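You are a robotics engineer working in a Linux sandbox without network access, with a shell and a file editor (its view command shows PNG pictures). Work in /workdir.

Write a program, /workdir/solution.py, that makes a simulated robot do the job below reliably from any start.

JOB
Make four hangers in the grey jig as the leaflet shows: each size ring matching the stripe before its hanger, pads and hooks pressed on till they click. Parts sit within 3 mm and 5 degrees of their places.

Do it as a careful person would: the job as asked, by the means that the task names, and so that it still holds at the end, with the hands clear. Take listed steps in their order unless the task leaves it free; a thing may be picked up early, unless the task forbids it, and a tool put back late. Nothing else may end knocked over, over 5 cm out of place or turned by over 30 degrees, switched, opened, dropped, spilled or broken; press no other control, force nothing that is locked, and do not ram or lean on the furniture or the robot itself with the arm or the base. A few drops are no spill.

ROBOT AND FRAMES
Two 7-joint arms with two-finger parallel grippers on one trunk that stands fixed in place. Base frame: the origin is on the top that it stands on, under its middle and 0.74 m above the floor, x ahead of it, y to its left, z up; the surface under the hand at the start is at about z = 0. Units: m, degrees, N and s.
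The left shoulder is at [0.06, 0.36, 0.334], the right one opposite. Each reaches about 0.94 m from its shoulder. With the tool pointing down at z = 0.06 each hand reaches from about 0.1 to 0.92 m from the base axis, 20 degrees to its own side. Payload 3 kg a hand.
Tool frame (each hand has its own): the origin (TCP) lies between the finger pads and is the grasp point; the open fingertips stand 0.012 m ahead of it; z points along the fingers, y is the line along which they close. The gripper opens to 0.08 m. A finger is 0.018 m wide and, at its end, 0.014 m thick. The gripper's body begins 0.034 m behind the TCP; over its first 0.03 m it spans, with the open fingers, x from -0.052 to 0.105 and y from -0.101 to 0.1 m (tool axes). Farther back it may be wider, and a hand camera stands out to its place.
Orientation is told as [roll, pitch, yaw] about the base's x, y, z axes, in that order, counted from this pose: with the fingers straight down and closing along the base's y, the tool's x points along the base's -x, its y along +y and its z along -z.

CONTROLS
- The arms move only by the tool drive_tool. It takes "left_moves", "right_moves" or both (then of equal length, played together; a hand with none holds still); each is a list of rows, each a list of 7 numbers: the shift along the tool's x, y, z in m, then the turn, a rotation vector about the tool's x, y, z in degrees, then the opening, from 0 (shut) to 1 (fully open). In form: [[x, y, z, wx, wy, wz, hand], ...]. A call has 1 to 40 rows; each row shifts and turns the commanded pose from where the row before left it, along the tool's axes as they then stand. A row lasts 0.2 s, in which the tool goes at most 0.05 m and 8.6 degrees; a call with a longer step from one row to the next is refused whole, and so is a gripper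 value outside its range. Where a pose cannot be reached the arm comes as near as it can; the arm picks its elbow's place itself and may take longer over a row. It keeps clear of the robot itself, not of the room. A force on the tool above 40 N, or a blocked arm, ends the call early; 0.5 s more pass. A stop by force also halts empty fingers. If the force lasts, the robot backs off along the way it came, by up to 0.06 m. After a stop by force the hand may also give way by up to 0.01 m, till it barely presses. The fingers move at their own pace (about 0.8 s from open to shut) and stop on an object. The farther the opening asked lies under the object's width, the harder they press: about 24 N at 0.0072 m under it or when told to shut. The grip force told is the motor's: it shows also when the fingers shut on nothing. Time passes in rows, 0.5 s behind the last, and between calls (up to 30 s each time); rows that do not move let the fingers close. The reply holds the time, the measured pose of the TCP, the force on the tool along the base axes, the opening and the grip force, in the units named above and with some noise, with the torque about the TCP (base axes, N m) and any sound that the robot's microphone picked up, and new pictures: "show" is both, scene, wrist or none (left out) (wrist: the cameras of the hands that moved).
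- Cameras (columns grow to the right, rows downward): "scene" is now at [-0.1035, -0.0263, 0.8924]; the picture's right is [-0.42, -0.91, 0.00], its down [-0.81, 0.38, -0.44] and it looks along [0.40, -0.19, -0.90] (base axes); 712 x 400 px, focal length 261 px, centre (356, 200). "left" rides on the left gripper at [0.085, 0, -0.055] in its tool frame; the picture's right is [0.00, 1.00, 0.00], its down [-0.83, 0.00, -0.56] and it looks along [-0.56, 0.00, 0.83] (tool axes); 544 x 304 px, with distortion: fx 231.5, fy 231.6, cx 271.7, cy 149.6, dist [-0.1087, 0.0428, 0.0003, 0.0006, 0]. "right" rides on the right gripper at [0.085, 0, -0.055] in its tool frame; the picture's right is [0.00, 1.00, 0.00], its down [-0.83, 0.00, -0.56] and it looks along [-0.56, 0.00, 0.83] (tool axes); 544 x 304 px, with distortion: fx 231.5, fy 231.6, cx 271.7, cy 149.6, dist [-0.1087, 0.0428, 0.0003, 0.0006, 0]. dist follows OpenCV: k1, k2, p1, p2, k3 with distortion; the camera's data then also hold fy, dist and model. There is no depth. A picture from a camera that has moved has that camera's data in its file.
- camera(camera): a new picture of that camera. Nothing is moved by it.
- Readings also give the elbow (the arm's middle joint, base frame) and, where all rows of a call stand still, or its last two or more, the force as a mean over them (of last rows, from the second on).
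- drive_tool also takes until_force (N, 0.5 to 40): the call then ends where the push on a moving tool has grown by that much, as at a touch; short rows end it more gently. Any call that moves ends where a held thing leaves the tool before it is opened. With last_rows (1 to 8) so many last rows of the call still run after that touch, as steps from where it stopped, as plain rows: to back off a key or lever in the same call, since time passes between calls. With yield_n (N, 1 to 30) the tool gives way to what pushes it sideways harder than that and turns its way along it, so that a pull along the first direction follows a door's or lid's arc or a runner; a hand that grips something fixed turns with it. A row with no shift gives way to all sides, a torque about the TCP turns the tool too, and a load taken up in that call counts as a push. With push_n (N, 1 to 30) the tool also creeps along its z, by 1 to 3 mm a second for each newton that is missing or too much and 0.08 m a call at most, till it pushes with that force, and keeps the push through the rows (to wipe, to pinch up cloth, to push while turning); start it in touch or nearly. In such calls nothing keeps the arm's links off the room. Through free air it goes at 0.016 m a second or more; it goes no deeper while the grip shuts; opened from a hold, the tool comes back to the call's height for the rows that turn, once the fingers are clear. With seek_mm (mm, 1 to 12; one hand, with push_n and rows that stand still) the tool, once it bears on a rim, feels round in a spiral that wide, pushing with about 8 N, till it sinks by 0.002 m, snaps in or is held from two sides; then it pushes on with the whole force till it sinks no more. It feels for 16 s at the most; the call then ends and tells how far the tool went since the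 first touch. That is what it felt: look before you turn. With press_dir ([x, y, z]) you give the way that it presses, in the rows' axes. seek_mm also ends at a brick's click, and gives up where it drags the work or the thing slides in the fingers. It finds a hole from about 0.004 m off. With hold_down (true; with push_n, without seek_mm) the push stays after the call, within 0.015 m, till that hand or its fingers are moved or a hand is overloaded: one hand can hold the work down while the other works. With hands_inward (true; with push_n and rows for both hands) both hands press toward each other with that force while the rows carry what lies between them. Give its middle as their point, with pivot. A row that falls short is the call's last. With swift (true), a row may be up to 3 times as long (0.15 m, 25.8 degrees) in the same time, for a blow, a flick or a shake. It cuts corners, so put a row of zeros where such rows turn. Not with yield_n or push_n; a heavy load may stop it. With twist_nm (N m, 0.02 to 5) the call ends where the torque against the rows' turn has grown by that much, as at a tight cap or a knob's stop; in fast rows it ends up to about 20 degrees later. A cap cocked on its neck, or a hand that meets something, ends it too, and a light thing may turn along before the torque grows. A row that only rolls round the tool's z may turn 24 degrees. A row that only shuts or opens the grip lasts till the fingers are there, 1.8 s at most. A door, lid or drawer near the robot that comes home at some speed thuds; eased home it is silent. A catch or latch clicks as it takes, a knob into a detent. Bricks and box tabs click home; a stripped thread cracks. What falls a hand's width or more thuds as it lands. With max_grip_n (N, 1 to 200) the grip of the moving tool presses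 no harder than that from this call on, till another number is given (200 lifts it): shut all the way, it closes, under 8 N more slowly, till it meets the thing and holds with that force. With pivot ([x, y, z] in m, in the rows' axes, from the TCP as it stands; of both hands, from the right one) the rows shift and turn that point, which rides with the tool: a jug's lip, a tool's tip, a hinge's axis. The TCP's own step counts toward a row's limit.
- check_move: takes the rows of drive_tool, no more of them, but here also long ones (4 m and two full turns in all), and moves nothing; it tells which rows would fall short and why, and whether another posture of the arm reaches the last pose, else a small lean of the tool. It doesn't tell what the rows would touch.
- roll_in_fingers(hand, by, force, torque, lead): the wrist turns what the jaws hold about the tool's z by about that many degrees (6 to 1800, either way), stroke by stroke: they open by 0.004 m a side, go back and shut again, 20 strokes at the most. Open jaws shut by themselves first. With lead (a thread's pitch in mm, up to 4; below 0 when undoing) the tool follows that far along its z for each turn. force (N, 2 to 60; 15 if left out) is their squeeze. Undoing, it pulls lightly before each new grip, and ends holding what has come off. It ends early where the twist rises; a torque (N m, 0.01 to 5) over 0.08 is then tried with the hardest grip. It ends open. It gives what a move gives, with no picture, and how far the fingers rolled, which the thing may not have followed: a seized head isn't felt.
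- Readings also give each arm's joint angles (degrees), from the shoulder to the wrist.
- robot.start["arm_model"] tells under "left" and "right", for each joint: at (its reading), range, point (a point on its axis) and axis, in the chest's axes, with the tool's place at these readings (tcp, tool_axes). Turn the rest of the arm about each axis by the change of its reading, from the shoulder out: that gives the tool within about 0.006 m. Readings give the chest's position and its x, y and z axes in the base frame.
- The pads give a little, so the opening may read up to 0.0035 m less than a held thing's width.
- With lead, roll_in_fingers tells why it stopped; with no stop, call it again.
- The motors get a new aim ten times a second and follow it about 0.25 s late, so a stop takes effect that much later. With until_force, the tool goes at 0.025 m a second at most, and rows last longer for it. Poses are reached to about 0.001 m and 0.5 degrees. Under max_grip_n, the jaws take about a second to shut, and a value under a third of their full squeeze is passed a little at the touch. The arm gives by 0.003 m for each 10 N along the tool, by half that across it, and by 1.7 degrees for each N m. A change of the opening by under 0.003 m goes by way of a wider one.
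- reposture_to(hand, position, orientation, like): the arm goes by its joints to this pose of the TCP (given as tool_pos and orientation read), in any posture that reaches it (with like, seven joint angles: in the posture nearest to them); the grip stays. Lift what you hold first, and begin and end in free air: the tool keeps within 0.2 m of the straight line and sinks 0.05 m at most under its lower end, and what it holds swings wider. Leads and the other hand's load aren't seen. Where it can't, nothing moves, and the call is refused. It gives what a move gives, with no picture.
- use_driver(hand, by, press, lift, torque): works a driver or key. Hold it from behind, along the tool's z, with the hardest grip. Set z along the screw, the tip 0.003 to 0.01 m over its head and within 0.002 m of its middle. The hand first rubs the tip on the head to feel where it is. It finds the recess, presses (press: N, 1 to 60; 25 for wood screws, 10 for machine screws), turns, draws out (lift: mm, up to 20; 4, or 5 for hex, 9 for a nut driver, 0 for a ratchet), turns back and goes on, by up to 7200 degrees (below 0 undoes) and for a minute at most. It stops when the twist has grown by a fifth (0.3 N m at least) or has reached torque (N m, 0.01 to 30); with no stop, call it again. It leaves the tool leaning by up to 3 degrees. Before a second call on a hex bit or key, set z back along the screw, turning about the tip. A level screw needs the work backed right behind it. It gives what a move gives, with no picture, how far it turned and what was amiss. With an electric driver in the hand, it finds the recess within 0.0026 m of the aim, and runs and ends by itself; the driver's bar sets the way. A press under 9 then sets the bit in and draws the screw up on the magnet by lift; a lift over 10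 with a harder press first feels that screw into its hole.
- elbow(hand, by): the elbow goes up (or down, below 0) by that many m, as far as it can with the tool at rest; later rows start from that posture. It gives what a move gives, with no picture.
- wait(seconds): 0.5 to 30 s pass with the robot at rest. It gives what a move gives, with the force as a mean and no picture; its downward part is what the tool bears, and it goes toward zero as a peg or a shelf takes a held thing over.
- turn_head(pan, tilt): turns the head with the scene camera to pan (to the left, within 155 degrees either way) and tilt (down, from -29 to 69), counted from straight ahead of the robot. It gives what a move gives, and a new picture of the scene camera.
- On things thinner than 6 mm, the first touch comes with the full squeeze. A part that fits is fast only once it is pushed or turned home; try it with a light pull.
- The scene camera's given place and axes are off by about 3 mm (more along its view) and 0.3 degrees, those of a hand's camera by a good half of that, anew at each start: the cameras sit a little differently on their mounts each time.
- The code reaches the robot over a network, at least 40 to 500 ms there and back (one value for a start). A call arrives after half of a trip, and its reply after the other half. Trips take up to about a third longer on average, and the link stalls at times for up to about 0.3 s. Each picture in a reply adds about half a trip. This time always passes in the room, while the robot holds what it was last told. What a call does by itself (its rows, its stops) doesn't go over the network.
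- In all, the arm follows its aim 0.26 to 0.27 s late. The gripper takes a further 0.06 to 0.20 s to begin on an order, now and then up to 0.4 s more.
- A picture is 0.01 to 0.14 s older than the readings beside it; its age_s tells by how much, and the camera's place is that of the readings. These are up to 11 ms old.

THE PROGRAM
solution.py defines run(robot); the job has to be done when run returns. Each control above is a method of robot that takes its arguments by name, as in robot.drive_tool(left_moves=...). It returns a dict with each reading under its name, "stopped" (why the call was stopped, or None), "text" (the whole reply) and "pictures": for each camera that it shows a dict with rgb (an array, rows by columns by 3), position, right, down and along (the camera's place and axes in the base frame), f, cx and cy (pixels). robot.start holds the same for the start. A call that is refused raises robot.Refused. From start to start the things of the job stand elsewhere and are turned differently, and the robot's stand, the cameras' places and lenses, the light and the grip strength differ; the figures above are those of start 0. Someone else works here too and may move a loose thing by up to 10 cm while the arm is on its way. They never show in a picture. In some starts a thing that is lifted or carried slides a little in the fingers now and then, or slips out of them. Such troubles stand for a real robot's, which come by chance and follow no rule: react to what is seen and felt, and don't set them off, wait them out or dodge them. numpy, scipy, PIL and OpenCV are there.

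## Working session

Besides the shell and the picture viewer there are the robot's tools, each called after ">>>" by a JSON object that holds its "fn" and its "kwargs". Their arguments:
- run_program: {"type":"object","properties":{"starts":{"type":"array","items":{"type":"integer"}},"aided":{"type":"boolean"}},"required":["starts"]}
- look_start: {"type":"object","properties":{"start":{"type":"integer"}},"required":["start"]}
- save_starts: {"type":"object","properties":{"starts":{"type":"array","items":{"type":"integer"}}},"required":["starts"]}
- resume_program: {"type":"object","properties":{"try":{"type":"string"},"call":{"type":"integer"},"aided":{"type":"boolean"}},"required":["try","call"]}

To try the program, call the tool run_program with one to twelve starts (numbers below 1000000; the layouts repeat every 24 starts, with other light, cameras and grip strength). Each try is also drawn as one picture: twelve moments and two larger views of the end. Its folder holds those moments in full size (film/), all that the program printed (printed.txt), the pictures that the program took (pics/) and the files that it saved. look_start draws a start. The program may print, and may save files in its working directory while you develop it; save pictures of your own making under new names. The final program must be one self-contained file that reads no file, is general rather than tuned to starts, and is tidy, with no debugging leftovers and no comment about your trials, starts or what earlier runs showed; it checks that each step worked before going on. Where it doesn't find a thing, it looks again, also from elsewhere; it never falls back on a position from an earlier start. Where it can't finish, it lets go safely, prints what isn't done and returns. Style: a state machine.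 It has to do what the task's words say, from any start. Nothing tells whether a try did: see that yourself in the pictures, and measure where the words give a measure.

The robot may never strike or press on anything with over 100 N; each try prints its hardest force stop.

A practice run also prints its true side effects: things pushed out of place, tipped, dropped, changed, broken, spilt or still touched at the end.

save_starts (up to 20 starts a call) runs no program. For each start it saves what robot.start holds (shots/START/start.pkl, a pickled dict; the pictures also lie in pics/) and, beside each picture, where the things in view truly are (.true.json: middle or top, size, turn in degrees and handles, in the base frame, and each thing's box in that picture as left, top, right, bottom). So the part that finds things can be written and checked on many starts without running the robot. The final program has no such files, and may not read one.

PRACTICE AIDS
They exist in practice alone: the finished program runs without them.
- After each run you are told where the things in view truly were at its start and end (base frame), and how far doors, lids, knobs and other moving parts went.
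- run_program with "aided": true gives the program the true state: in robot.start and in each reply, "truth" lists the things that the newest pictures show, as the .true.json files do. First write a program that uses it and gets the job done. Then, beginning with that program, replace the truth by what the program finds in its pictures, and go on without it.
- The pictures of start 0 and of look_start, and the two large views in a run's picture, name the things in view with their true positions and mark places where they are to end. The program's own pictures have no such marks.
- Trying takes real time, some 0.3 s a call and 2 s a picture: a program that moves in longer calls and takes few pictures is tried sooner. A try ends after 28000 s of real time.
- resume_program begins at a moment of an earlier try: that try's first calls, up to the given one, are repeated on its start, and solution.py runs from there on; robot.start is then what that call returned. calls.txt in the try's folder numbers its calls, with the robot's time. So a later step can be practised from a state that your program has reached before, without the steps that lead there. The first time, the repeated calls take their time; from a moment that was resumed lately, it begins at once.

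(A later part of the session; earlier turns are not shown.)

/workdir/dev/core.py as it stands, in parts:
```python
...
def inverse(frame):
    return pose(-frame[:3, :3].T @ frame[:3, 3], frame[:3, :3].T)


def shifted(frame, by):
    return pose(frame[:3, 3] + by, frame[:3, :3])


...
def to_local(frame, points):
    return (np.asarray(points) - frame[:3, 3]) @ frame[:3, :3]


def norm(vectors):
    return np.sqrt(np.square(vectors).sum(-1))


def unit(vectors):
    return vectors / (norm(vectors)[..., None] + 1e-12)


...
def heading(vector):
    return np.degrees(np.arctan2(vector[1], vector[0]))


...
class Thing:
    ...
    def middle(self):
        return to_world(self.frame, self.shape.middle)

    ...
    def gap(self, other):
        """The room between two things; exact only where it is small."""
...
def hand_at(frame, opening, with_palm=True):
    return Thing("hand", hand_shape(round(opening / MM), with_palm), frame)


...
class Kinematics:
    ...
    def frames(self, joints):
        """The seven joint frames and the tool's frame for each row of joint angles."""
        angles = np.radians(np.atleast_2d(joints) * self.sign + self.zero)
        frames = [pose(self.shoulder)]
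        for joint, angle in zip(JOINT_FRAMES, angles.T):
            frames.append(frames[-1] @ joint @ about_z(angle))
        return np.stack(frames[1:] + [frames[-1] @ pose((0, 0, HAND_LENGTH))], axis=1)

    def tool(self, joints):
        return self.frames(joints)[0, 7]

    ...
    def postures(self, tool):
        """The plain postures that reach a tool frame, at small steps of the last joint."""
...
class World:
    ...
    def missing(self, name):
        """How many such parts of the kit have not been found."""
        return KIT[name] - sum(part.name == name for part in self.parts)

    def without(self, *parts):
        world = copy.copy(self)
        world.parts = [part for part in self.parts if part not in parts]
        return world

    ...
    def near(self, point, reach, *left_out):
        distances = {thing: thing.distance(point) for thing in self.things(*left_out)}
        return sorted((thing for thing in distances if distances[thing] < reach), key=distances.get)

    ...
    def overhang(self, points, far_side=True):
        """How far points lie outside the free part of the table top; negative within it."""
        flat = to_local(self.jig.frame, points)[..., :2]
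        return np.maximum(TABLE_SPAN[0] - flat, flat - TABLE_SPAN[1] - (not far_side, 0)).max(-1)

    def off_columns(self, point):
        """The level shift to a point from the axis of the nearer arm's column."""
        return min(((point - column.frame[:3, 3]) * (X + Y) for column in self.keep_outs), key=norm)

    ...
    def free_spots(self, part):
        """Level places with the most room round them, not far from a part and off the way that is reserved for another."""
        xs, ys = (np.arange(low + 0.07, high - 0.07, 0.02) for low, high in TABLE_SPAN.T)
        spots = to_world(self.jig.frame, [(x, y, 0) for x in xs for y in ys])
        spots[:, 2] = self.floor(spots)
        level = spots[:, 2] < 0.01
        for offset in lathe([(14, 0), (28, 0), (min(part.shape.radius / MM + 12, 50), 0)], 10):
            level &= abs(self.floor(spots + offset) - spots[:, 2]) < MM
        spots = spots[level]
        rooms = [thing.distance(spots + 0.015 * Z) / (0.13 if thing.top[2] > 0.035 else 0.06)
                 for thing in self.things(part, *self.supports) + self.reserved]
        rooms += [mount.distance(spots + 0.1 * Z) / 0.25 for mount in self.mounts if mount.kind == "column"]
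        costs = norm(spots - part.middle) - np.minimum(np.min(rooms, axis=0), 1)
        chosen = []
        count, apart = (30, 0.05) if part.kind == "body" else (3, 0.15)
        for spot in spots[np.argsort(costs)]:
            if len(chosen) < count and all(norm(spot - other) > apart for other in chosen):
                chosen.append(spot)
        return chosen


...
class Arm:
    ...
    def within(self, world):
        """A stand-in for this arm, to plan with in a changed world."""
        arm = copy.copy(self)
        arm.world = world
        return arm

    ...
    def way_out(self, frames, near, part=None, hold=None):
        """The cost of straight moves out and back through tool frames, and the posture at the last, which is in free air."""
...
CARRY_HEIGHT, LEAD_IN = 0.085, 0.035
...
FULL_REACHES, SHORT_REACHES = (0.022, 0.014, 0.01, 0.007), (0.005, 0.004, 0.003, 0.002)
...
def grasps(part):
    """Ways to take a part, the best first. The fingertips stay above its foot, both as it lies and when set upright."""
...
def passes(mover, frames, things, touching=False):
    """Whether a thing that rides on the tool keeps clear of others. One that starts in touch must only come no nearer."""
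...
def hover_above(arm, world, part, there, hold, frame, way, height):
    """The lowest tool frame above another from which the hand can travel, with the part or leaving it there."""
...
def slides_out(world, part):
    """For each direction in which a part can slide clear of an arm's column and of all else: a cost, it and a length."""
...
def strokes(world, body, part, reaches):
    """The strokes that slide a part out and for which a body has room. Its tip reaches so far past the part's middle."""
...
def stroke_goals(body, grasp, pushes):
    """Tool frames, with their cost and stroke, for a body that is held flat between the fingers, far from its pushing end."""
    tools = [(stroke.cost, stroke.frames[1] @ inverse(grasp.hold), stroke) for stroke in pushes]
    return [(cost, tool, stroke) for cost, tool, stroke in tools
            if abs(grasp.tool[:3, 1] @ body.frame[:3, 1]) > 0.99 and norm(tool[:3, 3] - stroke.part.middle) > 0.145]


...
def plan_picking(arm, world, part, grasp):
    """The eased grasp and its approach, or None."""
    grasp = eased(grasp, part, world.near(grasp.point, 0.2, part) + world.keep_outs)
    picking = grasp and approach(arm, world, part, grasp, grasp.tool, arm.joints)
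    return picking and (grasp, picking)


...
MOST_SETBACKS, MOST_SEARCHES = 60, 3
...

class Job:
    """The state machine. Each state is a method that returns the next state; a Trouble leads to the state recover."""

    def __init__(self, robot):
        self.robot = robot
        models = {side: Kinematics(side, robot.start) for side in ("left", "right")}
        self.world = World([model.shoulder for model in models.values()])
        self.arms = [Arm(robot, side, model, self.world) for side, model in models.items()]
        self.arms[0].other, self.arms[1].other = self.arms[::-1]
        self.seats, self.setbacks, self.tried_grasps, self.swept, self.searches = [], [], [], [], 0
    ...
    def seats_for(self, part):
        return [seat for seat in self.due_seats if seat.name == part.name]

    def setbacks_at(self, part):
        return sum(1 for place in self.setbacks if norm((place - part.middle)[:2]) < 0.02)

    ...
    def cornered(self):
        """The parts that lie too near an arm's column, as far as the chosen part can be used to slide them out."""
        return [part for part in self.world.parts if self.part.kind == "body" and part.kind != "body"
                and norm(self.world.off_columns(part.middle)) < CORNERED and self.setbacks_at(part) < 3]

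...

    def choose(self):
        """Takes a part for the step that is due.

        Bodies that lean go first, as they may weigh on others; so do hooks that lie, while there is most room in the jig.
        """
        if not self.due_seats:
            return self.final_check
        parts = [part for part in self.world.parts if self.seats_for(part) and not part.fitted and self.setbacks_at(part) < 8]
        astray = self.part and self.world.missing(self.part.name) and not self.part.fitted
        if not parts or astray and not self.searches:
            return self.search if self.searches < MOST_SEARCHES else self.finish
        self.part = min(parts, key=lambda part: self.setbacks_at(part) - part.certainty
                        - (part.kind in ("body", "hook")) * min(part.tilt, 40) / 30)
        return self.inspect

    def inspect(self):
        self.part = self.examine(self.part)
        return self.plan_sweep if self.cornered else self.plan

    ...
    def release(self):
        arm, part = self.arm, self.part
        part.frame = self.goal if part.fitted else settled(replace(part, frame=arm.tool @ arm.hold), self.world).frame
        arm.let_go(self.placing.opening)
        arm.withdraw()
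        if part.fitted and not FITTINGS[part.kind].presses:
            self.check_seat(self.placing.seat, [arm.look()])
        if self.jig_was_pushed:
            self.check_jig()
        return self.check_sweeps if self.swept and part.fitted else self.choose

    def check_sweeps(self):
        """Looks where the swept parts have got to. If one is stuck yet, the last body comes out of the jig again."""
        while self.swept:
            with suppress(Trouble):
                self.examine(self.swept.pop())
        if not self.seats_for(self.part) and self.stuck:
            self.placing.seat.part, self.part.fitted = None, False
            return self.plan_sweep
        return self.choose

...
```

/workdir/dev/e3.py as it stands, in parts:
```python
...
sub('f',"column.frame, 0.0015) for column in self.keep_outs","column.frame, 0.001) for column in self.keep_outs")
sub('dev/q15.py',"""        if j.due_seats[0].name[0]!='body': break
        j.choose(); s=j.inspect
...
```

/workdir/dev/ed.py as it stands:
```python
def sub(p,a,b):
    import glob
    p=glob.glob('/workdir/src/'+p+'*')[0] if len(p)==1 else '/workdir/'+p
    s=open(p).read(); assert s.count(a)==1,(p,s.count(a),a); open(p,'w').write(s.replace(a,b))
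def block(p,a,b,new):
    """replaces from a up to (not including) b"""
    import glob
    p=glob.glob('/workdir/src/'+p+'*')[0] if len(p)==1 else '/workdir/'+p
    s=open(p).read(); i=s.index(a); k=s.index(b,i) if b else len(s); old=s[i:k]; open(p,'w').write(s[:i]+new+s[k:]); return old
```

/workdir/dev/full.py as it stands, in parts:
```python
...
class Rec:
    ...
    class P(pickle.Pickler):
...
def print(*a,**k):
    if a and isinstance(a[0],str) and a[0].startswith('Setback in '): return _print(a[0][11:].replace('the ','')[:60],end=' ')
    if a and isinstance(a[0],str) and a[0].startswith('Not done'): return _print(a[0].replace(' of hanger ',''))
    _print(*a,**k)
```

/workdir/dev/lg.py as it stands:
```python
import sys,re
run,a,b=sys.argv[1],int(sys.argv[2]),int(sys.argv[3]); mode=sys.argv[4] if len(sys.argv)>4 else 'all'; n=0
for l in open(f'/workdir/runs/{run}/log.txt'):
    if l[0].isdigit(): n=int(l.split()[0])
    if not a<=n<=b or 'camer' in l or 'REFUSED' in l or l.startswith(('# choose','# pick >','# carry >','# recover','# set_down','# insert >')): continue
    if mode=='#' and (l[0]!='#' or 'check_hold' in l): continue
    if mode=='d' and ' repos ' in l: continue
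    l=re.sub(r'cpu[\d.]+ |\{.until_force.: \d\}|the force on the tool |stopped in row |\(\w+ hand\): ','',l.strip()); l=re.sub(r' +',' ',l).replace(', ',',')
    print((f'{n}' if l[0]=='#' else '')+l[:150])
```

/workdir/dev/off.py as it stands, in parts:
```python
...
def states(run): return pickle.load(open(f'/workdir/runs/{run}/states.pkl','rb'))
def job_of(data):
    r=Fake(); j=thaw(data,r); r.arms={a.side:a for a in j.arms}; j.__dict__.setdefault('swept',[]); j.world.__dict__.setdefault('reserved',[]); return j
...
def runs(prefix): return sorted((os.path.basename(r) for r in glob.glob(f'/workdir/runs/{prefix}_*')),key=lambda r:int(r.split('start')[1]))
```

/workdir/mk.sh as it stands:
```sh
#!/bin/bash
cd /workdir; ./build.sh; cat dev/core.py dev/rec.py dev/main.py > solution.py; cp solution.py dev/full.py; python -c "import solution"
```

```bash
cd /workdir/dev && export OMP_NUM_THREADS=1 OPENBLAS_NUM_THREADS=1 && python - <<'E'
from ed import *
sub('f','''        costs = norm(spots - part.middle) - np.minimum''','''        rooms += [-self.overhang(spots, far_side=False) / 0.22]
        costs = norm(spots - part.middle) - np.minimum''')
sub('f','''"""Level places with the most room round them, not far from a part and off the way that is reserved for another."""''','''"""Level places not far from a part, with the most room: to other things, a reserved way and the table's edge."""''')
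E
cd .. && ./mk.sh && cd dev && cat q15.py && python lg.py 035_start95 0 160 '#' | cut -c1-170; cat > q34.py <<'E'
from off import *
S=[s for s in states('035_start95') if s[1]=='plan_sweep']
for n,_,d in S:
    j=job_of(d); t=time.time()
    print(n,[(p.colour+p.kind,round(norm(j.world.off_columns(p.middle)),4)) for p in j.cornered],[p.colour for p in j.stuck],len(j.due_seats))
p=j.cornered[0]
w=j.world.without(*j.world.loose_parts)
for g in grasps(p):
    if not g.rough:
        for a in j.arms:
            r=plan_picking(a,w,p,g)
            if r: print(a.side,round(r[0].cost,1),round(r[1].cost,1),round(r[0].slant),r[0].width,r[1].opening,r[1].posture.round(),(r[0].tool[:3,3]-p.middle)*1000)
E
python q34.py
```

```text
from off import *
from dataclasses import replace
R='027_start0 028_start2 033_start52 027_start5 033_start54 033_start55 033_start58 029_start35 022_start12 029_start37 029_start38 022_start16 033_start65 033_start66 028_start19 033_start68 033_start69 033_start70 033_start71'.split()
R=R[int(sys.argv[1])::2] if sys.argv[1] in '01' else sys.argv[1:]
for run in R:
    print(run,end=': '); j=job_of([s for s in states(run) if s[1]=='choose'][0][2]); w=j.world; j.searches=0; j.seats=leaflet_seats(w.jig.frame,list(HUES)); j.setbacks=[]; j.tried_grasps=[]; T=time.process_time()
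    for k in range(9):
        if j.due_seats[0].name[0]!='body':
            s=j.check_sweeps() if sw else j.choose
            if s.__name__=='choose': break
            print('BORROW',end=' ')
        else: j.choose(); s=j.inspect
        sw=False
        try:
            while s.__name__!='pick':
                s=(j.plan_sweep if j.cornered else j.plan) if s.__name__=='inspect' else s()
        except Trouble: print('NOPLAN'); break
        a=j.arm; a.held,a.hold=j.part,j.grasp.hold; a.width=a.held_width=.012
        while j.placing.stroke:
            sw=True; way=j.placing; p=way.stroke.part; r0=norm(w.off_columns(p.middle)); s=(way.frames[0]-way.frames[1])[:3,3]
            b=replace(j.part,frame=way.stroke.frames[1]); past=.13-abs(to_local(b.frame,p.middle*(1,1,0)+.008*Z)[0]); p.frame=shifted(p.frame,s-.005*unit(s))
            print(f'[{k}{a.side[0]} {p.kind}{r0*1e3:.0f}>{norm(w.off_columns(p.middle))*1e3:.0f} L{norm(s)*1e3:.0f} t{b.tilt:.0f} past{past*1e3:.0f} s{j.grasp.slant:.0f}]',end=' ',flush=True)
            a.joints=way.posture; a.tool=way.frames[-1]; j.replan()
        j.part.frame=j.goal; a.held=None; a.joints=PARKED.copy()
        if j.placing.seat: j.placing.seat.part=j.part; j.part.fitted=True
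        else: print('STAGE',j.part.kind,j.grasp.point[:2],j.part.middle[:2],end=' '); j.part.frame=settled(j.part,w).frame
    print('LEFT',[(p.kind,round(1e3*norm(w.off_columns(p.middle))),can_take(j.arms,w.without(*w.without(p).loose_parts),p)) for p in w.parts if norm(w.off_columns(p.middle))<CORNERED],round(time.process_time()-T))
0# find_station > survey cpu1.3
42# survey > choose missing []
47# inspect > plan_sweep body[0.389 0.246 0.051] yaw-90 tilt0 c0.61 TRUE d[ 1. -0.6 0. ] yaw-90 tilt0
47# plan_sweep > plan body[0.389 0.246 0.051] yaw-90 tilt0 c0.61
47# plan > pick body[0.389 0.246 0.051] yaw-90 tilt0 c0.61 left w12 open21 roughFalse lean[0,0] -> body of hanger 1 [ 0.419 -0.059 0.012]
56# lift > carry body[0.389 0.246 0.051] yaw-90 tilt0 c0.61
66# release > choose body[ 0.419 -0.059 0.055] yaw-90 tilt0 c0.61 TRUE d[ 0.2 -0.6 0. ] yaw-90 tilt0
71# inspect > plan_sweep body[0.346 0.246 0.051] yaw-90 tilt0 c0.55 TRUE d[ 0.5 -1. 0. ] yaw-90 tilt0
71# plan_sweep > plan body[0.346 0.246 0.051] yaw-90 tilt0 c0.55
71# plan > pick body[0.346 0.246 0.051] yaw-90 tilt0 c0.55 right w12 open21 roughFalse lean[0,0] -> body of hanger 2 [ 0.363 -0.059 0.012]
83# lift > carry body[0.346 0.246 0.051] yaw-90 tilt0 c0.55
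94# release > choose body[ 0.363 -0.059 0.055] yaw-90 tilt0 c0.55 TRUE d[ 0.2 -0.6 0. ] yaw-90 tilt0
101# inspect > plan_sweep body[0.301 0.246 0.051] yaw-90 tilt0 c0.50 TRUE d[ 1.3 -0.7 0. ] yaw-90 tilt0
101# plan_sweep > plan body[0.301 0.246 0.051] yaw-90 tilt0 c0.50
101# plan > pick body[0.301 0.246 0.051] yaw-90 tilt0 c0.50 right w12 open28 roughFalse lean[0,0] -> body of hanger 3 [ 0.307 -0.059 0.012]
112# lift > carry body[0.301 0.246 0.051] yaw-90 tilt0 c0.50
123# release > choose body[ 0.307 -0.059 0.055] yaw-90 tilt0 c0.50 TRUE d[0.2 0.5 0. ] yaw-90 tilt0
128# inspect > plan_sweep body[0.433 0.246 0.051] yaw-90 tilt0 c0.63 TRUE d[ 1.1 -1. 0. ] yaw-90 tilt0
128# plan_sweep > plan body[0.433 0.246 0.051] yaw-90 tilt0 c0.63
128# plan > pick body[0.433 0.246 0.051] yaw-90 tilt0 c0.63 left w12 open28 roughFalse lean[0,0] -> body of hanger 4 [ 0.251 -0.059 0.012]
137# lift > carry body[0.433 0.246 0.051] yaw-90 tilt0 c0.63
148# release > choose body[ 0.251 -0.059 0.055] yaw-90 tilt0 c0.63 TRUE d[ 0.2 -0.5 0. ] yaw-90 tilt0
154# inspect > plan pad[ 0.362 -0.246 0.016] yaw71 tilt0 c0.63 TRUE d[ -49.7 -142.2 0.5] yaw-152 tilt0
154# plan > pick pad[ 0.362 -0.246 0.016] yaw71 tilt0 c0.63 right w21 open37 roughFalse lean[24,24] -> pad of hanger 1 [0.419 0.041 0.03 ]
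47 [('bluering', np.float64(0.1108))] ['blue'] 4
71 [('bluering', np.float64(0.1108))] ['blue'] 3
101 [('bluering', np.float64(0.1108))] ['blue'] 2
128 [('bluering', np.float64(0.1108))] ['blue'] 1
```

```bash
cd /workdir/dev && export OMP_NUM_THREADS=1 OPENBLAS_NUM_THREADS=1 && cat top.py && cat > q35.py <<'E'
from off import *
from collections import Counter
for run in ('035_start95','033_start71'):
    j=job_of([s for s in states(run) if s[1] in('plan_sweep','plan')][0][2])
    p=j.cornered[0]; w=j.world
    print(run,p.middle,w.off_columns(p.middle),w.overhang(p.middle),[(t.kind,round(p.gap(t),3)) for t in w.near(p.middle,.2,p)])
    print([(round(c,1),round(heading(d)),round(l,3)) for c,d,l in slides_out(w,p)])
    for R in FULL_REACHES,SHORT_REACHES:
        S=list(strokes(w,j.part,p,R)); print([(round(s.cost,1),round(heading((s.frames[0]-s.frames[1])[:,3])),round(replace(j.part,frame=s.frames[0]).tilt),s.frames[1][:2,3].round(2).tolist()) for s in S[::2]])
E
python q35.py
```

```text
from off import *
def top(w,c,size=.4,px=330,extra=(),text=''):
    im=np.full((px,px,3),255,np.uint8); f=lambda P:((c[:2]-P[...,:2])[...,::-1]*px/size+px/2).astype(np.int32)
    for t in w.boards+[w.jig]+w.room[:2]+w.mounts+w.guards+w.parts+list(extra):
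        for pc in t.shape.pieces: cv2.polylines(im,[cv2.convexHull(f(to_world(t.frame,pc)))],True,{'pad':(255,0,0),'ring':(0,160,0),'hook':(0,0,0)}.get(t.kind,(0,0,255) if t in extra else (170,170,170)))
    cv2.putText(im,text,(2,11),0,.4,(0,0,255)); return im
if __name__=='__main__':
    ims=[]
    for run in '029_start28 022_start10 022_start22'.split():
        j=job_of([s for s in states(run) if s[1]=='choose'][0][2]); ims.append(top(j.world,np.array([.18,-.36,0]),.5,text=run))
    sheet(ims,3)
035_start95 [0.086 0.252 0.006] [ 0.026 -0.108  0.   ] -0.13607292821569372 [('table', np.float64(-0.0)), ('column', np.float64(0.024)), ('ring', np.float64(0.031)), ('rack', np.float64(0.121)), ('jig', np.float64(0.159))]
[(np.float64(4.0), 0, np.float64(0.1)), (np.float64(5.1), 10, np.float64(0.1)), (np.float64(6.3), 20, np.float64(0.105)), (np.float64(5.6), -160, np.float64(0.08)), (np.float64(4.3), -150, np.float64(0.085)), (np.float64(2.8), -140, np.float64(0.095)), (np.float64(2.3), -130, np.float64(0.09)), (np.float64(2.1), -120, np.float64(0.085)), (np.float64(2.0), -110, np.float64(0.08)), (np.float64(2.1), -100, np.float64(0.085)), (np.float64(5.8), -90, np.float64(0.04)), (np.float64(6.1), -80, np.float64(0.035)), (np.float64(6.3), -50, np.float64(0.035)), (np.float64(2.2), -40, np.float64(0.09)), (np.float64(2.1), -30, np.float64(0.085)), (np.float64(2.4), -20, np.float64(0.095)), (np.float64(2.9), -10, np.float64(0.1))]
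[(np.float64(8.3), 10, 2, [0.08, 0.13]), (np.float64(10.2), 10, 9, [0.09, 0.13]), (np.float64(11.3), 20, 9, [0.11, 0.13]), (np.float64(8.8), -160, 2, [0.15, 0.15]), (np.float64(10.6), -160, 9, [0.15, 0.14])]
[(np.float64(11.9), 10, 9, [0.09, 0.13]), (np.float64(12.5), 10, 16, [0.09, 0.13]), (np.float64(13.0), 20, 9, [0.11, 0.13]), (np.float64(13.6), 20, 16, [0.11, 0.13]), (np.float64(11.8), -160, 2, [0.15, 0.14]), (np.float64(12.3), -160, 9, [0.15, 0.14]), (np.float64(12.9), -160, 16, [0.15, 0.15]), (np.float64(11.1), -150, 9, [0.17, 0.16]), (np.float64(20.7), -150, 16, [0.17, 0.16])]
033_start71 [0.086 0.252 0.006] [ 0.026 -0.108  0.   ] -0.13608256780832242 [('table', np.float64(0.0)), ('column', np.float64(0.024)), ('ring', np.float64(0.03)), ('rack', np.float64(0.121)), ('jig', np.float64(0.159))]
[(np.float64(3.9), 0, np.float64(0.1)), (np.float64(5.1), 10, np.float64(0.1)), (np.float64(6.2), 20, np.float64(0.105)), (np.float64(5.6), -160, np.float64(0.08)), (np.float64(4.3), -150, np.float64(0.085)), (np.float64(2.8), -140, np.float64(0.095)), (np.float64(2.3), -130, np.float64(0.09)), (np.float64(2.1), -120, np.float64(0.085)), (np.float64(2.0), -110, np.float64(0.08)), (np.float64(2.1), -100, np.float64(0.085)), (np.float64(5.8), -90, np.float64(0.04)), (np.float64(6.1), -80, np.float64(0.035)), (np.float64(6.2), -50, np.float64(0.035)), (np.float64(2.2), -40, np.float64(0.09)), (np.float64(2.1), -30, np.float64(0.085)), (np.float64(2.4), -20, np.float64(0.095)), (np.float64(2.9), -10, np.float64(0.1))]
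[(np.float64(8.3), 10, 2, [0.08, 0.13]), (np.float64(10.2), 10, 9, [0.09, 0.13]), (np.float64(11.3), 20, 9, [0.11, 0.13]), (np.float64(8.8), -160, 2, [0.15, 0.15]), (np.float64(10.6), -160, 9, [0.15, 0.15])]
[(np.float64(11.9), 10, 9, [0.09, 0.13]), (np.float64(12.5), 10, 16, [0.09, 0.13]), (np.float64(13.0), 20, 9, [0.11, 0.13]), (np.float64(13.6), 20, 16, [0.11, 0.13]), (np.float64(11.8), -160, 2, [0.15, 0.14]), (np.float64(12.4), -160, 9, [0.15, 0.14]), (np.float64(12.9), -160, 16, [0.15, 0.15]), (np.float64(11.1), -150, 9, [0.17, 0.16]), (np.float64(20.7), -150, 16, [0.17, 0.16])]
```

View /workdir/shots/23/pics/000_scene.png

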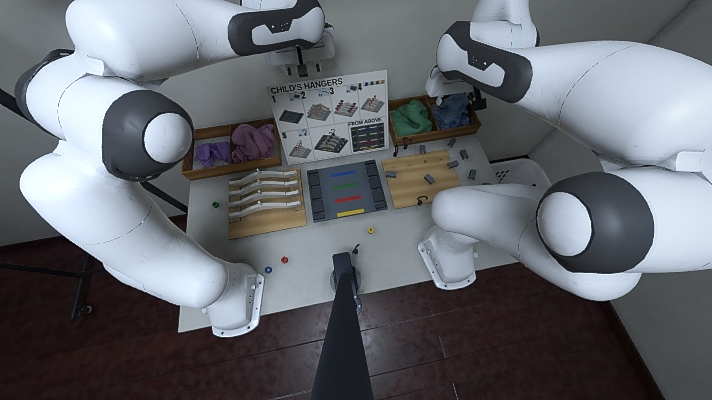

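```bash
cd /workdir/dev && export OMP_NUM_THREADS=1 OPENBLAS_NUM_THREADS=1 && cat > q36.py <<'E'
from off import *
from collections import Counter
from multiprocessing import Pool
def why(arm, world, body, grasp, stroke, near):
    frames = [frame @ inverse(grasp.hold) for frame in stroke.frames]
    things = world.near(stroke.part.middle, 0.45, body, stroke.part)
    hand = hand_at(frames[0], grasp.width)
    if not passes(hand, frames, world.keep_outs): return 'keepout'
    if not len(arm.kinematics.postures(frames[0])): return 'noik'
    outward = unit(world.off_columns(stroke.part.middle))
    frames.append(hover_above(arm, world, body, stroke.part, grasp.hold, frames[-1], Z + outward, CARRY_HEIGHT))
    if not passes(hand, frames[:3], things + world.keep_outs): return 'hand3'
    e3=arm.within(world).way_out(frames[:3]+[shifted(frames[2],.09*Z)], near, body, grasp.hold)[1] is not None
    if frames[-1] is None: return 'nohover'+'+'*e3
    if not passes(hand, frames, things + world.keep_outs): return 'hand'+'+'*e3
    if not passes(replace(body, frame=stroke.frames[-1]), frames[-2:], things): return 'body'+'+'*e3
    effort, posture = arm.within(world).way_out(frames, near, body, grasp.hold)
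    return 'way'+'+'*e3 if posture is None else 'ok%.0f'%(effort/3)
j=job_of([s for s in states('035_start95') if s[1]=='plan_sweep'][-1][2]); p=j.cornered[0]; w=j.world; b=j.part
if len(sys.argv)>1: w=w.without(*[q for q in w.loose_parts if q.kind!='body' and q is not p])
S=list(strokes(w,b,p,FULL_REACHES))+list(strokes(w,b,p,SHORT_REACHES))
G=[g for g in grasps(b) if stroke_goals(b,g,S)]
def f(k):
    g=G[k]; out=[]
    for a in j.arms:
        C=Counter((why(a,w,b,g,s,a.joints)) for c,t,s in stroke_goals(b,g,S))
        out.append((a.side[0],bool(plan_picking(a,w,b,g)),dict(C)))
    return round(g.cost,1),(to_local(b.frame,g.point)*1000).round()[[0,2]],round(g.slant),out
with Pool(8) as P:
    for r in P.map(f,range(0,len(G),2)): print(str(r).replace('np.float64','').replace("'",'').replace('array','').replace(' ',''))
E
python q36.py
```

```text
(4.0,([-50.,34.]),0,[(l,False,{hand:3,way:6,hand3:5}),(r,False,{hand:3,ok1:2,hand3:5,way:4})])
(4.0,([50.,34.]),0,[(l,False,{hand3:6,hand:2,way:5,noik:1}),(r,False,{hand3:6,hand:2,way+:2,way:4})])
(4.2,([-50.,34.]),12,[(l,False,{hand3:10,hand:2,way:2}),(r,False,{hand3:10,hand:2,way:2})])
(4.2,([50.,34.]),12,[(l,False,{hand:3,way:8,hand3:3}),(r,False,{hand:3,way:8,hand3:3})])
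(4.2,([-50.,34.]),12,[(l,False,{hand:3,way:8,hand3:3}),(r,False,{hand:3,way:8,hand3:3})])
(4.2,([50.,34.]),12,[(l,False,{hand3:12,way:2}),(r,False,{hand3:12,way:2})])
(4.8,([-50.,34.]),24,[(l,False,{hand3:12,way:2}),(r,False,{hand3:12,way:2})])
(4.8,([50.,34.]),24,[(l,False,{hand:3,way:8,noik:2,hand3:1}),(r,False,{hand:3,way:10,hand3:1})])
(4.8,([-50.,34.]),24,[(l,False,{hand:3,way:8,noik:2,hand3:1}),(r,False,{hand:3,way:10,hand3:1})])
(4.8,([50.,34.]),24,[(l,False,{hand3:12,way:2}),(r,False,{hand3:12,way:2})])
(5.4,([-50.,34.]),31,[(l,False,{hand3:12,ok2:2}),(r,False,{hand3:12,way:2})])
(5.4,([-50.,34.]),31,[(l,False,{hand:3,way:9,noik:2}),(r,False,{hand:3,way:11})])
(5.6,([-50.,34.]),33,[(l,False,{hand3:12,ok2:2}),(r,False,{hand3:12,way:2})])
(5.6,([-50.,34.]),33,[(l,False,{hand:3,way:7,keepout:4}),(r,False,{hand:3,way:7,keepout:4})])
(5.8,([-50.,34.]),35,[(l,False,{hand3:12,hand:1,ok1:1}),(r,False,{hand3:12,hand:1,way:1})])
(5.8,([50.,34.]),35,[(l,False,{hand:3,way:7,keepout:4}),(r,False,{hand:3,way:7,keepout:4})])
(5.8,([-50.,34.]),35,[(l,False,{hand:3,way:5,noik:2,keepout:4}),(r,False,{hand:3,way:7,keepout:4})])
(5.8,([50.,34.]),35,[(l,False,{hand3:13,ok1:1}),(r,False,{hand3:13,way:1})])
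(6.8,([-50.,34.]),44,[(l,False,{hand3:14}),(r,False,{hand3:14})])
(6.8,([-50.,34.]),44,[(l,False,{hand:2,keepout:8,way:4}),(r,False,{hand:2,keepout:8,way:4})])
(7.9,([-50.,34.]),52,[(l,False,{hand3:14}),(r,False,{hand3:14})])
(7.9,([-50.,34.]),52,[(l,False,{hand:1,keepout:11,way:2}),(r,False,{hand:1,keepout:11,way:2})])
```

```bash
cd /workdir/dev && export OMP_NUM_THREADS=1 OPENBLAS_NUM_THREADS=1 && python - <<'E'
from ed import *
block('z','    def choose(self):','    def inspect','''    def choose(self):
        """Takes a part for the step that is due."""
        if not self.due_seats:
            return self.final_check
        parts = [part for part in self.world.parts if self.seats_for(part) and not part.fitted and self.setbacks_at(part) < 8]
        astray = self.part and self.world.missing(self.part.name) and not self.part.fitted
        if not parts or astray and not self.searches:
            return self.search if self.searches < MOST_SEARCHES else self.finish
        self.part = max(parts, key=lambda part: urgency(part) - self.setbacks_at(part))
        return self.inspect

''')
sub('z','''class Job:
''','''def urgency(part):
    """Parts that are seen clearly go first, and hooks that lie, as they need the most room in the jig.

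    So do bodies that lean, as they may weigh on others. The nearest body is the handiest for sweeping, so it is kept.
    """
    if part.kind == "body":
        return part.certainty / 3 + min(part.tilt, 40) / 30 + part.middle[0]
    return part.certainty + (part.kind == "hook") * min(part.tilt, 40) / 30


class Job:
''')
sub('z','''return self.check_sweeps if self.swept and part.fitted else self.choose''','''return self.check_sweeps if part.kind == "body" and part.fitted else self.choose''')
sub('z','''        if not self.seats_for(self.part) and self.stuck:
            self.placing.seat.part, self.part.fitted = None, False
''','''        if not self.seats_for(self.part) and self.stuck and self.setbacks_at(self.part) < 2:
            self.setbacks.append(self.part.middle)
            self.placing.seat.part, self.part.fitted = None, False
''')
sub('dev/q15.py','s=j.check_sweeps() if sw else j.choose','s=j.check_sweeps()')
sub('dev/q15.py',"R=R[int(sys.argv[1])::2] if sys.argv[1] in '01' else sys.argv[1:]","R+=[r for r in runs('035') if '74' not in r]\nR=R[int(sys.argv[1])::8] if len(sys.argv[1])==1 else sys.argv[1:]")
E
cd .. && ./mk.sh && cd dev && nproc && (for k in 0 1 2 3 4 5 6 7; do python q15.py $k > /tmp/q15_$k.txt 2>&1 & done; wait; cat /tmp/q15_?.txt)
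```

```text
1
027_start0: [1r pad134>143 L25 t2 past22 s12] [2l pad131>141 L25 t9 past14 s0] LEFT [] 11
022_start12: [1l pad127>175 L100 t9 past22 s12] [2r hook120>143 L60 t2 past14 s24] LEFT [] 15
033_start69: [1l pad132>157 L40 t9 past14 s12] [2l ring115>181 L140 t16 past10 s31] LEFT [] 15
035_start84: [1l pad127>179 L125 t9 past22 s12] [2r hook120>144 L60 t2 past14 s24] LEFT [] 14
028_start2: STAGE hook [ 0.277 -0.375] [ 0.18  -0.609] STAGE hook [ 0.381 -0.33 ] [ 0.16  -0.129] STAGE hook [ 0.204 -0.373] [ 0.34  -0.529] LEFT [] 66
029_start37: [1l ring118>171 L130 t2 past14 s12] LEFT [] 10
033_start70: [1l pad121>146 L55 t16 past10 s12] LEFT [('hook', 129, True), ('hook', 127, True)] 13
035_start89: [3l ring101>153 L115 t2 past2 s24] LEFT [] 8
033_start52: STAGE hook [ 0.178 -0.494] [ 0.16 -0.13] STAGE pad [ 0.29 -0.51] [ 0.4  -0.65] STAGE pad [ 0.198 -0.437] [ 0.26 -0.37] [6r pad121>180 L125 t9 past14 s24] LEFT [] 49
029_start38: [1r ring133>142 L15 t2 past22 s12] [2r pad128>158 L45 t9 past10 s24] LEFT [] 20
033_start71: [3l ring111>154 L105 t16 past5 s31] LEFT [] 27
035_start94: [1l pad121>146 L55 t16 past10 s12] LEFT [('hook', 129, True), ('hook', 128, True)] 13
027_start5: [1l ring120>181 L130 t16 past14 s31] STAGE pad [ 0.184 -0.439] [ 0.28 -0.21] [4r hook128>173 L105 t2 past22 s12] LEFT [] 18
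022_start16: [1l hook132>158 L75 t9 past22 s12] [1l ring135>142 L20 t2 past22 s12] LEFT [] 10
035_start73: LEFT [] 6
035_start95: [3l ring111>154 L105 t16 past5 s31] LEFT [] 32
033_start54: [1l pad110>175 L140 t9 past7 s0] [2l ring109>148 L90 t2 past7 s12] LEFT [] 9
033_start65: [3l ring102>153 L115 t2 past3 s12] LEFT [] 9
035_start75: LEFT [] 2
033_start55: [3l ring113>179 L125 t9 past10 s24] LEFT [] 9
033_start66: LEFT [] 7
035_start76: LEFT [('pad', 124, True)] 4
033_start58: STAGE pad [ 0.16  -0.245] [ 0.18 -0.13] [4l pad124>179 L95 t9 past14 s24] BORROW STAGE hook [ 0.157 -0.547] [ 0.34 -0.29] [6r pad116>181 L110 t2 past10 s12] LEFT [] 36
028_start19: [0r pad117>143 L95 t9 past14 s24] LEFT [] 3
035_start77: [1l ring120>181 L130 t16 past14 s31] STAGE pad [ 0.183 -0.44 ] [ 0.279 -0.21 ] [4r hook128>173 L105 t2 past22 s12] LEFT [] 23
029_start35: [1l ring110>164 L110 t2 past10 s12] LEFT [] 9
033_start68: [1l ring121>182 L120 t9 past14 s24] LEFT [] 14
035_start82: STAGE pad [ 0.16  -0.245] [ 0.18 -0.13] [4l pad124>179 L95 t9 past14 s24] BORROW STAGE hook [ 0.158 -0.547] [ 0.34 -0.29] [6r pad116>181 L110 t2 past10 s12] LEFT [] 36
```

```bash
cd /workdir && cp -r src src_036
```

```text
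(no output)
```

>>> {"fn": "run_program", "kwargs": {"starts": [96,98,102,103,104,105,107,109,110,111,112,119], "aided": true}}

```text
start 96: the program ran to its end; ended at 1822 s after 801 calls; force stops 0; side effects: none; picture: runs/037_start96/film.png
truly, at the start (base frame, m): white hanger body middle [0.302, 0.145, 0.051], turned -90.0 degrees; yellow size ring middle [0.199, 0.141, 0.006], turned -90.0 degrees; white hanger body middle [0.346, 0.145, 0.051], turned -90.0 degrees; red size ring middle [0.167, 0.002, 0.006], turned 124.0 degrees; white hanger body middle [0.39, 0.145, 0.051], turned -90.0 degrees; green size ring middle [0.211, 0.271, 0.01], turned 31.0 degrees; white hanger body middle [0.434, 0.145, 0.051], turned -90.0 degrees; blue size ring middle [0.25, 0.04, 0.014], turned 93.0 degrees; grey shoulder pad middle [0.178, -0.25, 0.009], turned -15.0 degrees; black swivel hook middle [0.312, -0.342, 0.043], turned 19.0 degrees; grey shoulder pad middle [0.284, -0.695, 0.009], turned 0.0 degrees; grey shoulder pad middle [0.164, -0.144, 0.009], turned -17.0 degrees; black swivel hook middle [0.39, -0.68, 0.035], turned -46.0 degrees; grey shoulder pad middle [0.356, -0.498, 0.017], turned 60.0 degrees; grey shoulder pad middle [0.182, -0.312, 0.009], turned 52.0 degrees; grey shoulder pad middle [0.312, -0.413, 0.017], turned -44.0 degrees
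truly, at the end (base frame, m): white hanger body middle [0.251, -0.16, 0.055], turned -90.0 degrees; yellow size ring middle [0.251, -0.161, 0.08], turned -87.0 degrees; white hanger body middle [0.307, -0.16, 0.055], turned 90.0 degrees; red size ring middle [0.308, -0.16, 0.08], turned 118.0 degrees; white hanger body middle [0.363, -0.159, 0.055], turned -90.0 degrees; green size ring middle [0.363, -0.159, 0.08], turned 22.0 degrees; white hanger body middle [0.419, -0.159, 0.055], turned -90.0 degrees; blue size ring middle [0.419, -0.16, 0.08], turned 96.0 degrees; grey shoulder pad middle [0.307, -0.06, 0.039], turned -90.0 degrees; grey shoulder pad middle [0.251, -0.26, 0.039], turned -90.0 degrees; black swivel hook middle [0.363, -0.159, 0.121], turned -89.0 degrees; grey shoulder pad middle [0.419, -0.059, 0.039], turned -90.0 degrees; grey shoulder pad middle [0.363, -0.059, 0.039], turned -90.0 degrees; black swivel hook middle [0.419, -0.159, 0.121], turned -90.0 degrees; grey shoulder pad middle [0.363, -0.259, 0.039], turned 90.0 degrees; grey shoulder pad middle [0.308, -0.26, 0.039], turned 90.0 degrees
[71] sweep pad [120] sweep pad [140] [140] carry: body slipped out of fingers [307] stage pad t0 [331] stage pad t0 [413] stage pad t0 [477] stage pad t0 [720] stage hook t0 All four hangers are made.
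calls 801 real 2293 cpu 190

start 98: the program ran to its end; ended at 1955 s after 922 calls; force stops 0; side effects: none; picture: runs/037_start98/film.png
truly, at the start (base frame, m): white hanger body middle [0.302, 0.145, 0.051], turned -90.0 degrees; yellow size ring middle [0.292, 0.305, 0.006], turned 55.0 degrees; white hanger body middle [0.346, 0.145, 0.051], turned -90.0 degrees; white hanger body middle [0.39, 0.145, 0.051], turned -90.0 degrees; green size ring middle [0.163, 0.054, 0.006], turned 26.0 degrees; white hanger body middle [0.434, 0.145, 0.051], turned -90.0 degrees; blue size ring middle [0.241, 0.227, 0.014], turned -81.0 degrees; black swivel hook middle [0.381, -0.331, 0.043], turned -147.0 degrees; grey shoulder pad middle [0.137, -0.198, 0.009], turned -41.0 degrees; grey shoulder pad middle [0.37, -0.43, 0.017], turned 130.0 degrees; grey shoulder pad middle [0.47, -0.568, 0.009], turned 94.0 degrees; grey shoulder pad middle [0.444, -0.416, 0.016], turned 50.0 degrees; grey shoulder pad middle [0.382, -0.66, 0.009], turned -169.0 degrees; black swivel hook middle [0.276, -0.375, 0.043], turned -72.0 degrees; hanger leaflet middle [0.585, -0.16, 0.133], turned -90.0 degrees; board of hooks and pads middle [0.33, -0.465, 0.01], turned -90.0 degrees
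truly, at the end (base frame, m): white hanger body middle [0.251, -0.159, 0.055], turned 90.0 degrees; yellow size ring middle [0.25, -0.159, 0.08], turned -155.0 degrees; white hanger body middle [0.307, -0.16, 0.055], turned -90.0 degrees; red size ring middle [0.307, -0.161, 0.08], turned -167.0 degrees; white hanger body middle [0.363, -0.16, 0.055], turned -90.0 degrees; green size ring middle [0.363, -0.16, 0.08], turned 23.0 degrees; white hanger body middle [0.419, -0.16, 0.055], turned -90.0 degrees; blue size ring middle [0.419, -0.159, 0.08], turned -79.0 degrees; grey shoulder pad middle [0.251, -0.259, 0.039], turned -90.0 degrees; grey shoulder pad middle [0.307, -0.26, 0.039], turned 90.0 degrees; black swivel hook middle [0.363, -0.16, 0.121], turned -90.0 degrees; grey shoulder pad middle [0.363, -0.06, 0.039], turned -90.0 degrees; grey shoulder pad middle [0.419, -0.26, 0.039], turned 90.0 degrees; black swivel hook middle [0.307, -0.16, 0.121], turned -89.0 degrees; grey shoulder pad middle [0.251, -0.059, 0.039], turned -90.0 degrees; grey shoulder pad middle [0.363, -0.26, 0.039], turned 90.0 degrees
[124] stage hook t0 [148] sweep hook [244] stage pad t0 [323] stage hook t0 [349] stage pad t0 [354] pick: pad is not where it was [363] stage pad t0 [389] stage pad t19 [464] inspect: no pad is to be seen where it was [513] inspect: no pad is to be seen where it was [528] carry: right arm has no free path [743] stage hook t96 [846] stage hook t0 All four hangers are made.
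calls 922 real 2629 cpu 357

start 102: the simulator could not run this start; take another

start 103: the program ran to its end; ended at 1497 s after 683 calls; force stops 0; side effects: none; picture: runs/037_start103/film.png
truly, at the start (base frame, m): white hanger body middle [0.295, 0.449, 0.051], turned -92.0 degrees; white hanger body middle [0.339, 0.448, 0.051], turned -92.0 degrees; white hanger body middle [0.383, 0.446, 0.051], turned -92.0 degrees; white hanger body middle [0.427, 0.445, 0.051], turned -92.0 degrees; blue size ring middle [0.219, 0.341, 0.014], turned 116.0 degrees; grey shoulder pad middle [0.148, -0.145, 0.009], turned 114.0 degrees; grey shoulder pad middle [0.071, -0.166, 0.009], turned -147.0 degrees; black swivel hook middle [0.111, 0.157, 0.035], turned -76.0 degrees; grey shoulder pad middle [0.47, -0.288, 0.009], turned 64.0 degrees; grey shoulder pad middle [0.422, -0.19, 0.017], turned -55.0 degrees; black swivel hook middle [0.376, -0.356, 0.035], turned -30.0 degrees; grey shoulder pad middle [0.326, -0.191, 0.017], turned -98.0 degrees; grey shoulder pad middle [0.428, -0.055, 0.017], turned -15.0 degrees; black swivel hook middle [0.361, -0.268, 0.043], turned 99.0 degrees; grey shoulder pad middle [0.259, -0.139, 0.017], turned -55.0 degrees; grey shoulder pad middle [0.372, -0.145, 0.017], turned -94.0 degrees
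truly, at the end (base frame, m): white hanger body middle [0.251, 0.139, 0.055], turned 90.0 degrees; yellow size ring middle [0.251, 0.14, 0.08], turned 77.0 degrees; white hanger body middle [0.307, 0.139, 0.055], turned -90.0 degrees; red size ring middle [0.307, 0.14, 0.08], turned -66.0 degrees; white hanger body middle [0.362, 0.14, 0.055], turned -90.0 degrees; green size ring middle [0.363, 0.139, 0.08], turned -166.0 degrees; white hanger body middle [0.419, 0.139, 0.055], turned -90.0 degrees; blue size ring middle [0.418, 0.139, 0.08], turned 76.0 degrees; grey shoulder pad middle [0.307, 0.039, 0.039], turned -90.0 degrees; grey shoulder pad middle [0.418, 0.239, 0.039], turned -89.0 degrees; black swivel hook middle [0.362, 0.14, 0.121], turned -89.0 degrees; grey shoulder pad middle [0.25, 0.239, 0.039], turned -90.0 degrees; grey shoulder pad middle [0.251, 0.039, 0.039], turned -90.0 degrees; black swivel hook middle [0.251, 0.139, 0.121], turned -89.0 degrees; grey shoulder pad middle [0.362, 0.24, 0.039], turned -90.0 degrees; grey shoulder pad middle [0.307, 0.239, 0.039], turned -90.0 degrees
[126] sweep ring [288] stage hook t0 [337] stage pad t0 [380] stage pad t0 All four hangers are made.
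calls 683 real 2015 cpu 137

start 104: the simulator could not run this start; take another

start 105: the simulator could not run this start; take another

start 107: the program ran to its end; ended at 1722 s after 879 calls; force stops 0; side effects: none; picture: runs/037_start107/film.png
truly, at the start (base frame, m): white hanger body middle [0.302, 0.345, 0.051], turned -90.0 degrees; yellow size ring middle [0.164, 0.244, 0.006], turned -98.0 degrees; white hanger body middle [0.346, 0.345, 0.051], turned -90.0 degrees; white hanger body middle [0.39, 0.345, 0.051], turned -90.0 degrees; green size ring middle [0.122, 0.032, 0.006], turned -54.0 degrees; white hanger body middle [0.434, 0.345, 0.051], turned -90.0 degrees; blue size ring middle [0.139, 0.201, 0.006], turned 110.0 degrees; grey shoulder pad middle [0.332, -0.418, 0.012], turned 34.0 degrees; grey shoulder pad middle [0.159, -0.208, 0.009], turned -43.0 degrees; black swivel hook middle [0.403, -0.214, 0.043], turned -14.0 degrees; grey shoulder pad middle [0.472, -0.333, 0.009], turned -140.0 degrees; grey shoulder pad middle [0.3, -0.207, 0.017], turned 127.0 degrees; black swivel hook middle [0.165, -0.128, 0.035], turned 94.0 degrees; grey shoulder pad middle [0.395, -0.489, 0.009], turned -167.0 degrees; grey shoulder pad middle [0.252, -0.453, 0.009], turned -149.0 degrees; black swivel hook middle [0.389, -0.145, 0.043], turned -155.0 degrees
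truly, at the end (base frame, m): white hanger body middle [0.305, 0.038, 0.055], turned -90.0 degrees; yellow size ring middle [0.249, 0.037, 0.08], turned -156.0 degrees; white hanger body middle [0.417, 0.039, 0.055], turned -90.0 degrees; red size ring middle [0.305, 0.038, 0.08], turned -85.0 degrees; white hanger body middle [0.249, 0.038, 0.055], turned 90.0 degrees; green size ring middle [0.361, 0.039, 0.08], turned -56.0 degrees; white hanger body middle [0.361, 0.039, 0.055], turned 90.0 degrees; blue size ring middle [0.417, 0.038, 0.08], turned 85.0 degrees; grey shoulder pad middle [0.305, -0.062, 0.039], turned 90.0 degrees; grey shoulder pad middle [0.417, -0.061, 0.039], turned -90.0 degrees; black swivel hook middle [0.305, 0.038, 0.121], turned -90.0 degrees; grey shoulder pad middle [0.248, 0.138, 0.039], turned -89.0 degrees; grey shoulder pad middle [0.416, 0.139, 0.039], turned 90.0 degrees; black swivel hook middle [0.417, 0.039, 0.121], turned -89.0 degrees; grey shoulder pad middle [0.361, -0.061, 0.039], turned -90.0 degrees; grey shoulder pad middle [0.305, 0.138, 0.039], turned -90.0 degrees
[55] [55] carry: body slipped out of fingers [65] inspect: no body is to be seen where it was [98] sweep ring [109] carry: stopped (left hand): held thing left tool; commanded  [119] inspect: no body is to be seen where it was [123] sweep ring [197] stage body t89 [228] stage body t90 [318] stage pad t0 [346] stage hook t0 [463] stage hook t0 [520] stage pad t33 [592] stage pad t0 All four hangers are made.
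calls 879 real 2286 cpu 205

start 109: the simulator could not run this start; take another

start 110: the simulator could not run this start; take another

start 111: the simulator could not run this start; take another

start 112: the simulator could not run this start; take another

start 119: the simulator could not run this start; take another
```

```bash
cd /workdir; ls -d runs/03[67]*; for s in 102 104 105 109 110 111 112 119; do ls runs/037_start$s 2>/dev/null | grep -v '^p0' | tr '\n' ' '; tail -n 1 runs/037_start$s/log.txt 2>/dev/null | cut -c1-150; done; df -h /workdir /tmp | cat; du -sh runs; free -g; ps aux --sort=-%cpu | head -5 | cut -c1-150
```

```text
runs/037_start102
runs/037_start103
runs/037_start104
runs/037_start105
runs/037_start107
runs/037_start109
runs/037_start110
runs/037_start111
runs/037_start112
runs/037_start119
runs/037_start96
runs/037_start98
log.txt pics printed.txt solution.py 42 camer r        {'taken': ''} 
log.txt pics printed.txt solution.py 41 camer r        {'taken': ''} 
log.txt pics printed.txt solution.py 40 camer r        {'taken': ''} 
log.txt pics printed.txt solution.py 41 camer r        {'taken': ''} 
log.txt pics printed.txt solution.py 40 camer r        {'taken': ''} 
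log.txt pics printed.txt solution.py 42 camer r        {'taken': ''} 
log.txt pics printed.txt solution.py 41 camer r        {'taken': ''} 
log.txt pics printed.txt solution.py 42 camer r        {'taken': ''} 
Filesystem      Size  Used Avail Use% Mounted on
/dev/vda        252G  6.7G   75G   9% /
/dev/vda        252G  6.7G   75G   9% /
5.1G	runs
               total        used        free      shared  buff/cache   available
Mem:               3           0           3           0           0           3
Swap:              0           0           0
USER       PID %CPU %MEM    VSZ   RSS TTY      STAT START   TIME COMMAND
root         1  0.6  0.3  68532 15624 ?        S<Ll Dec22   4:53 /process_api --firecracker-init --addr 0.0.0.0:2024 --max-ws-buffer-size 32768 --bloc
root        51  0.3  0.0      0     0 ?        S    Dec22   2:27 [kswapd0]
root     21055  0.3  0.0      0     0 ?        I    00:52   0:06 [kdamond.0]
```

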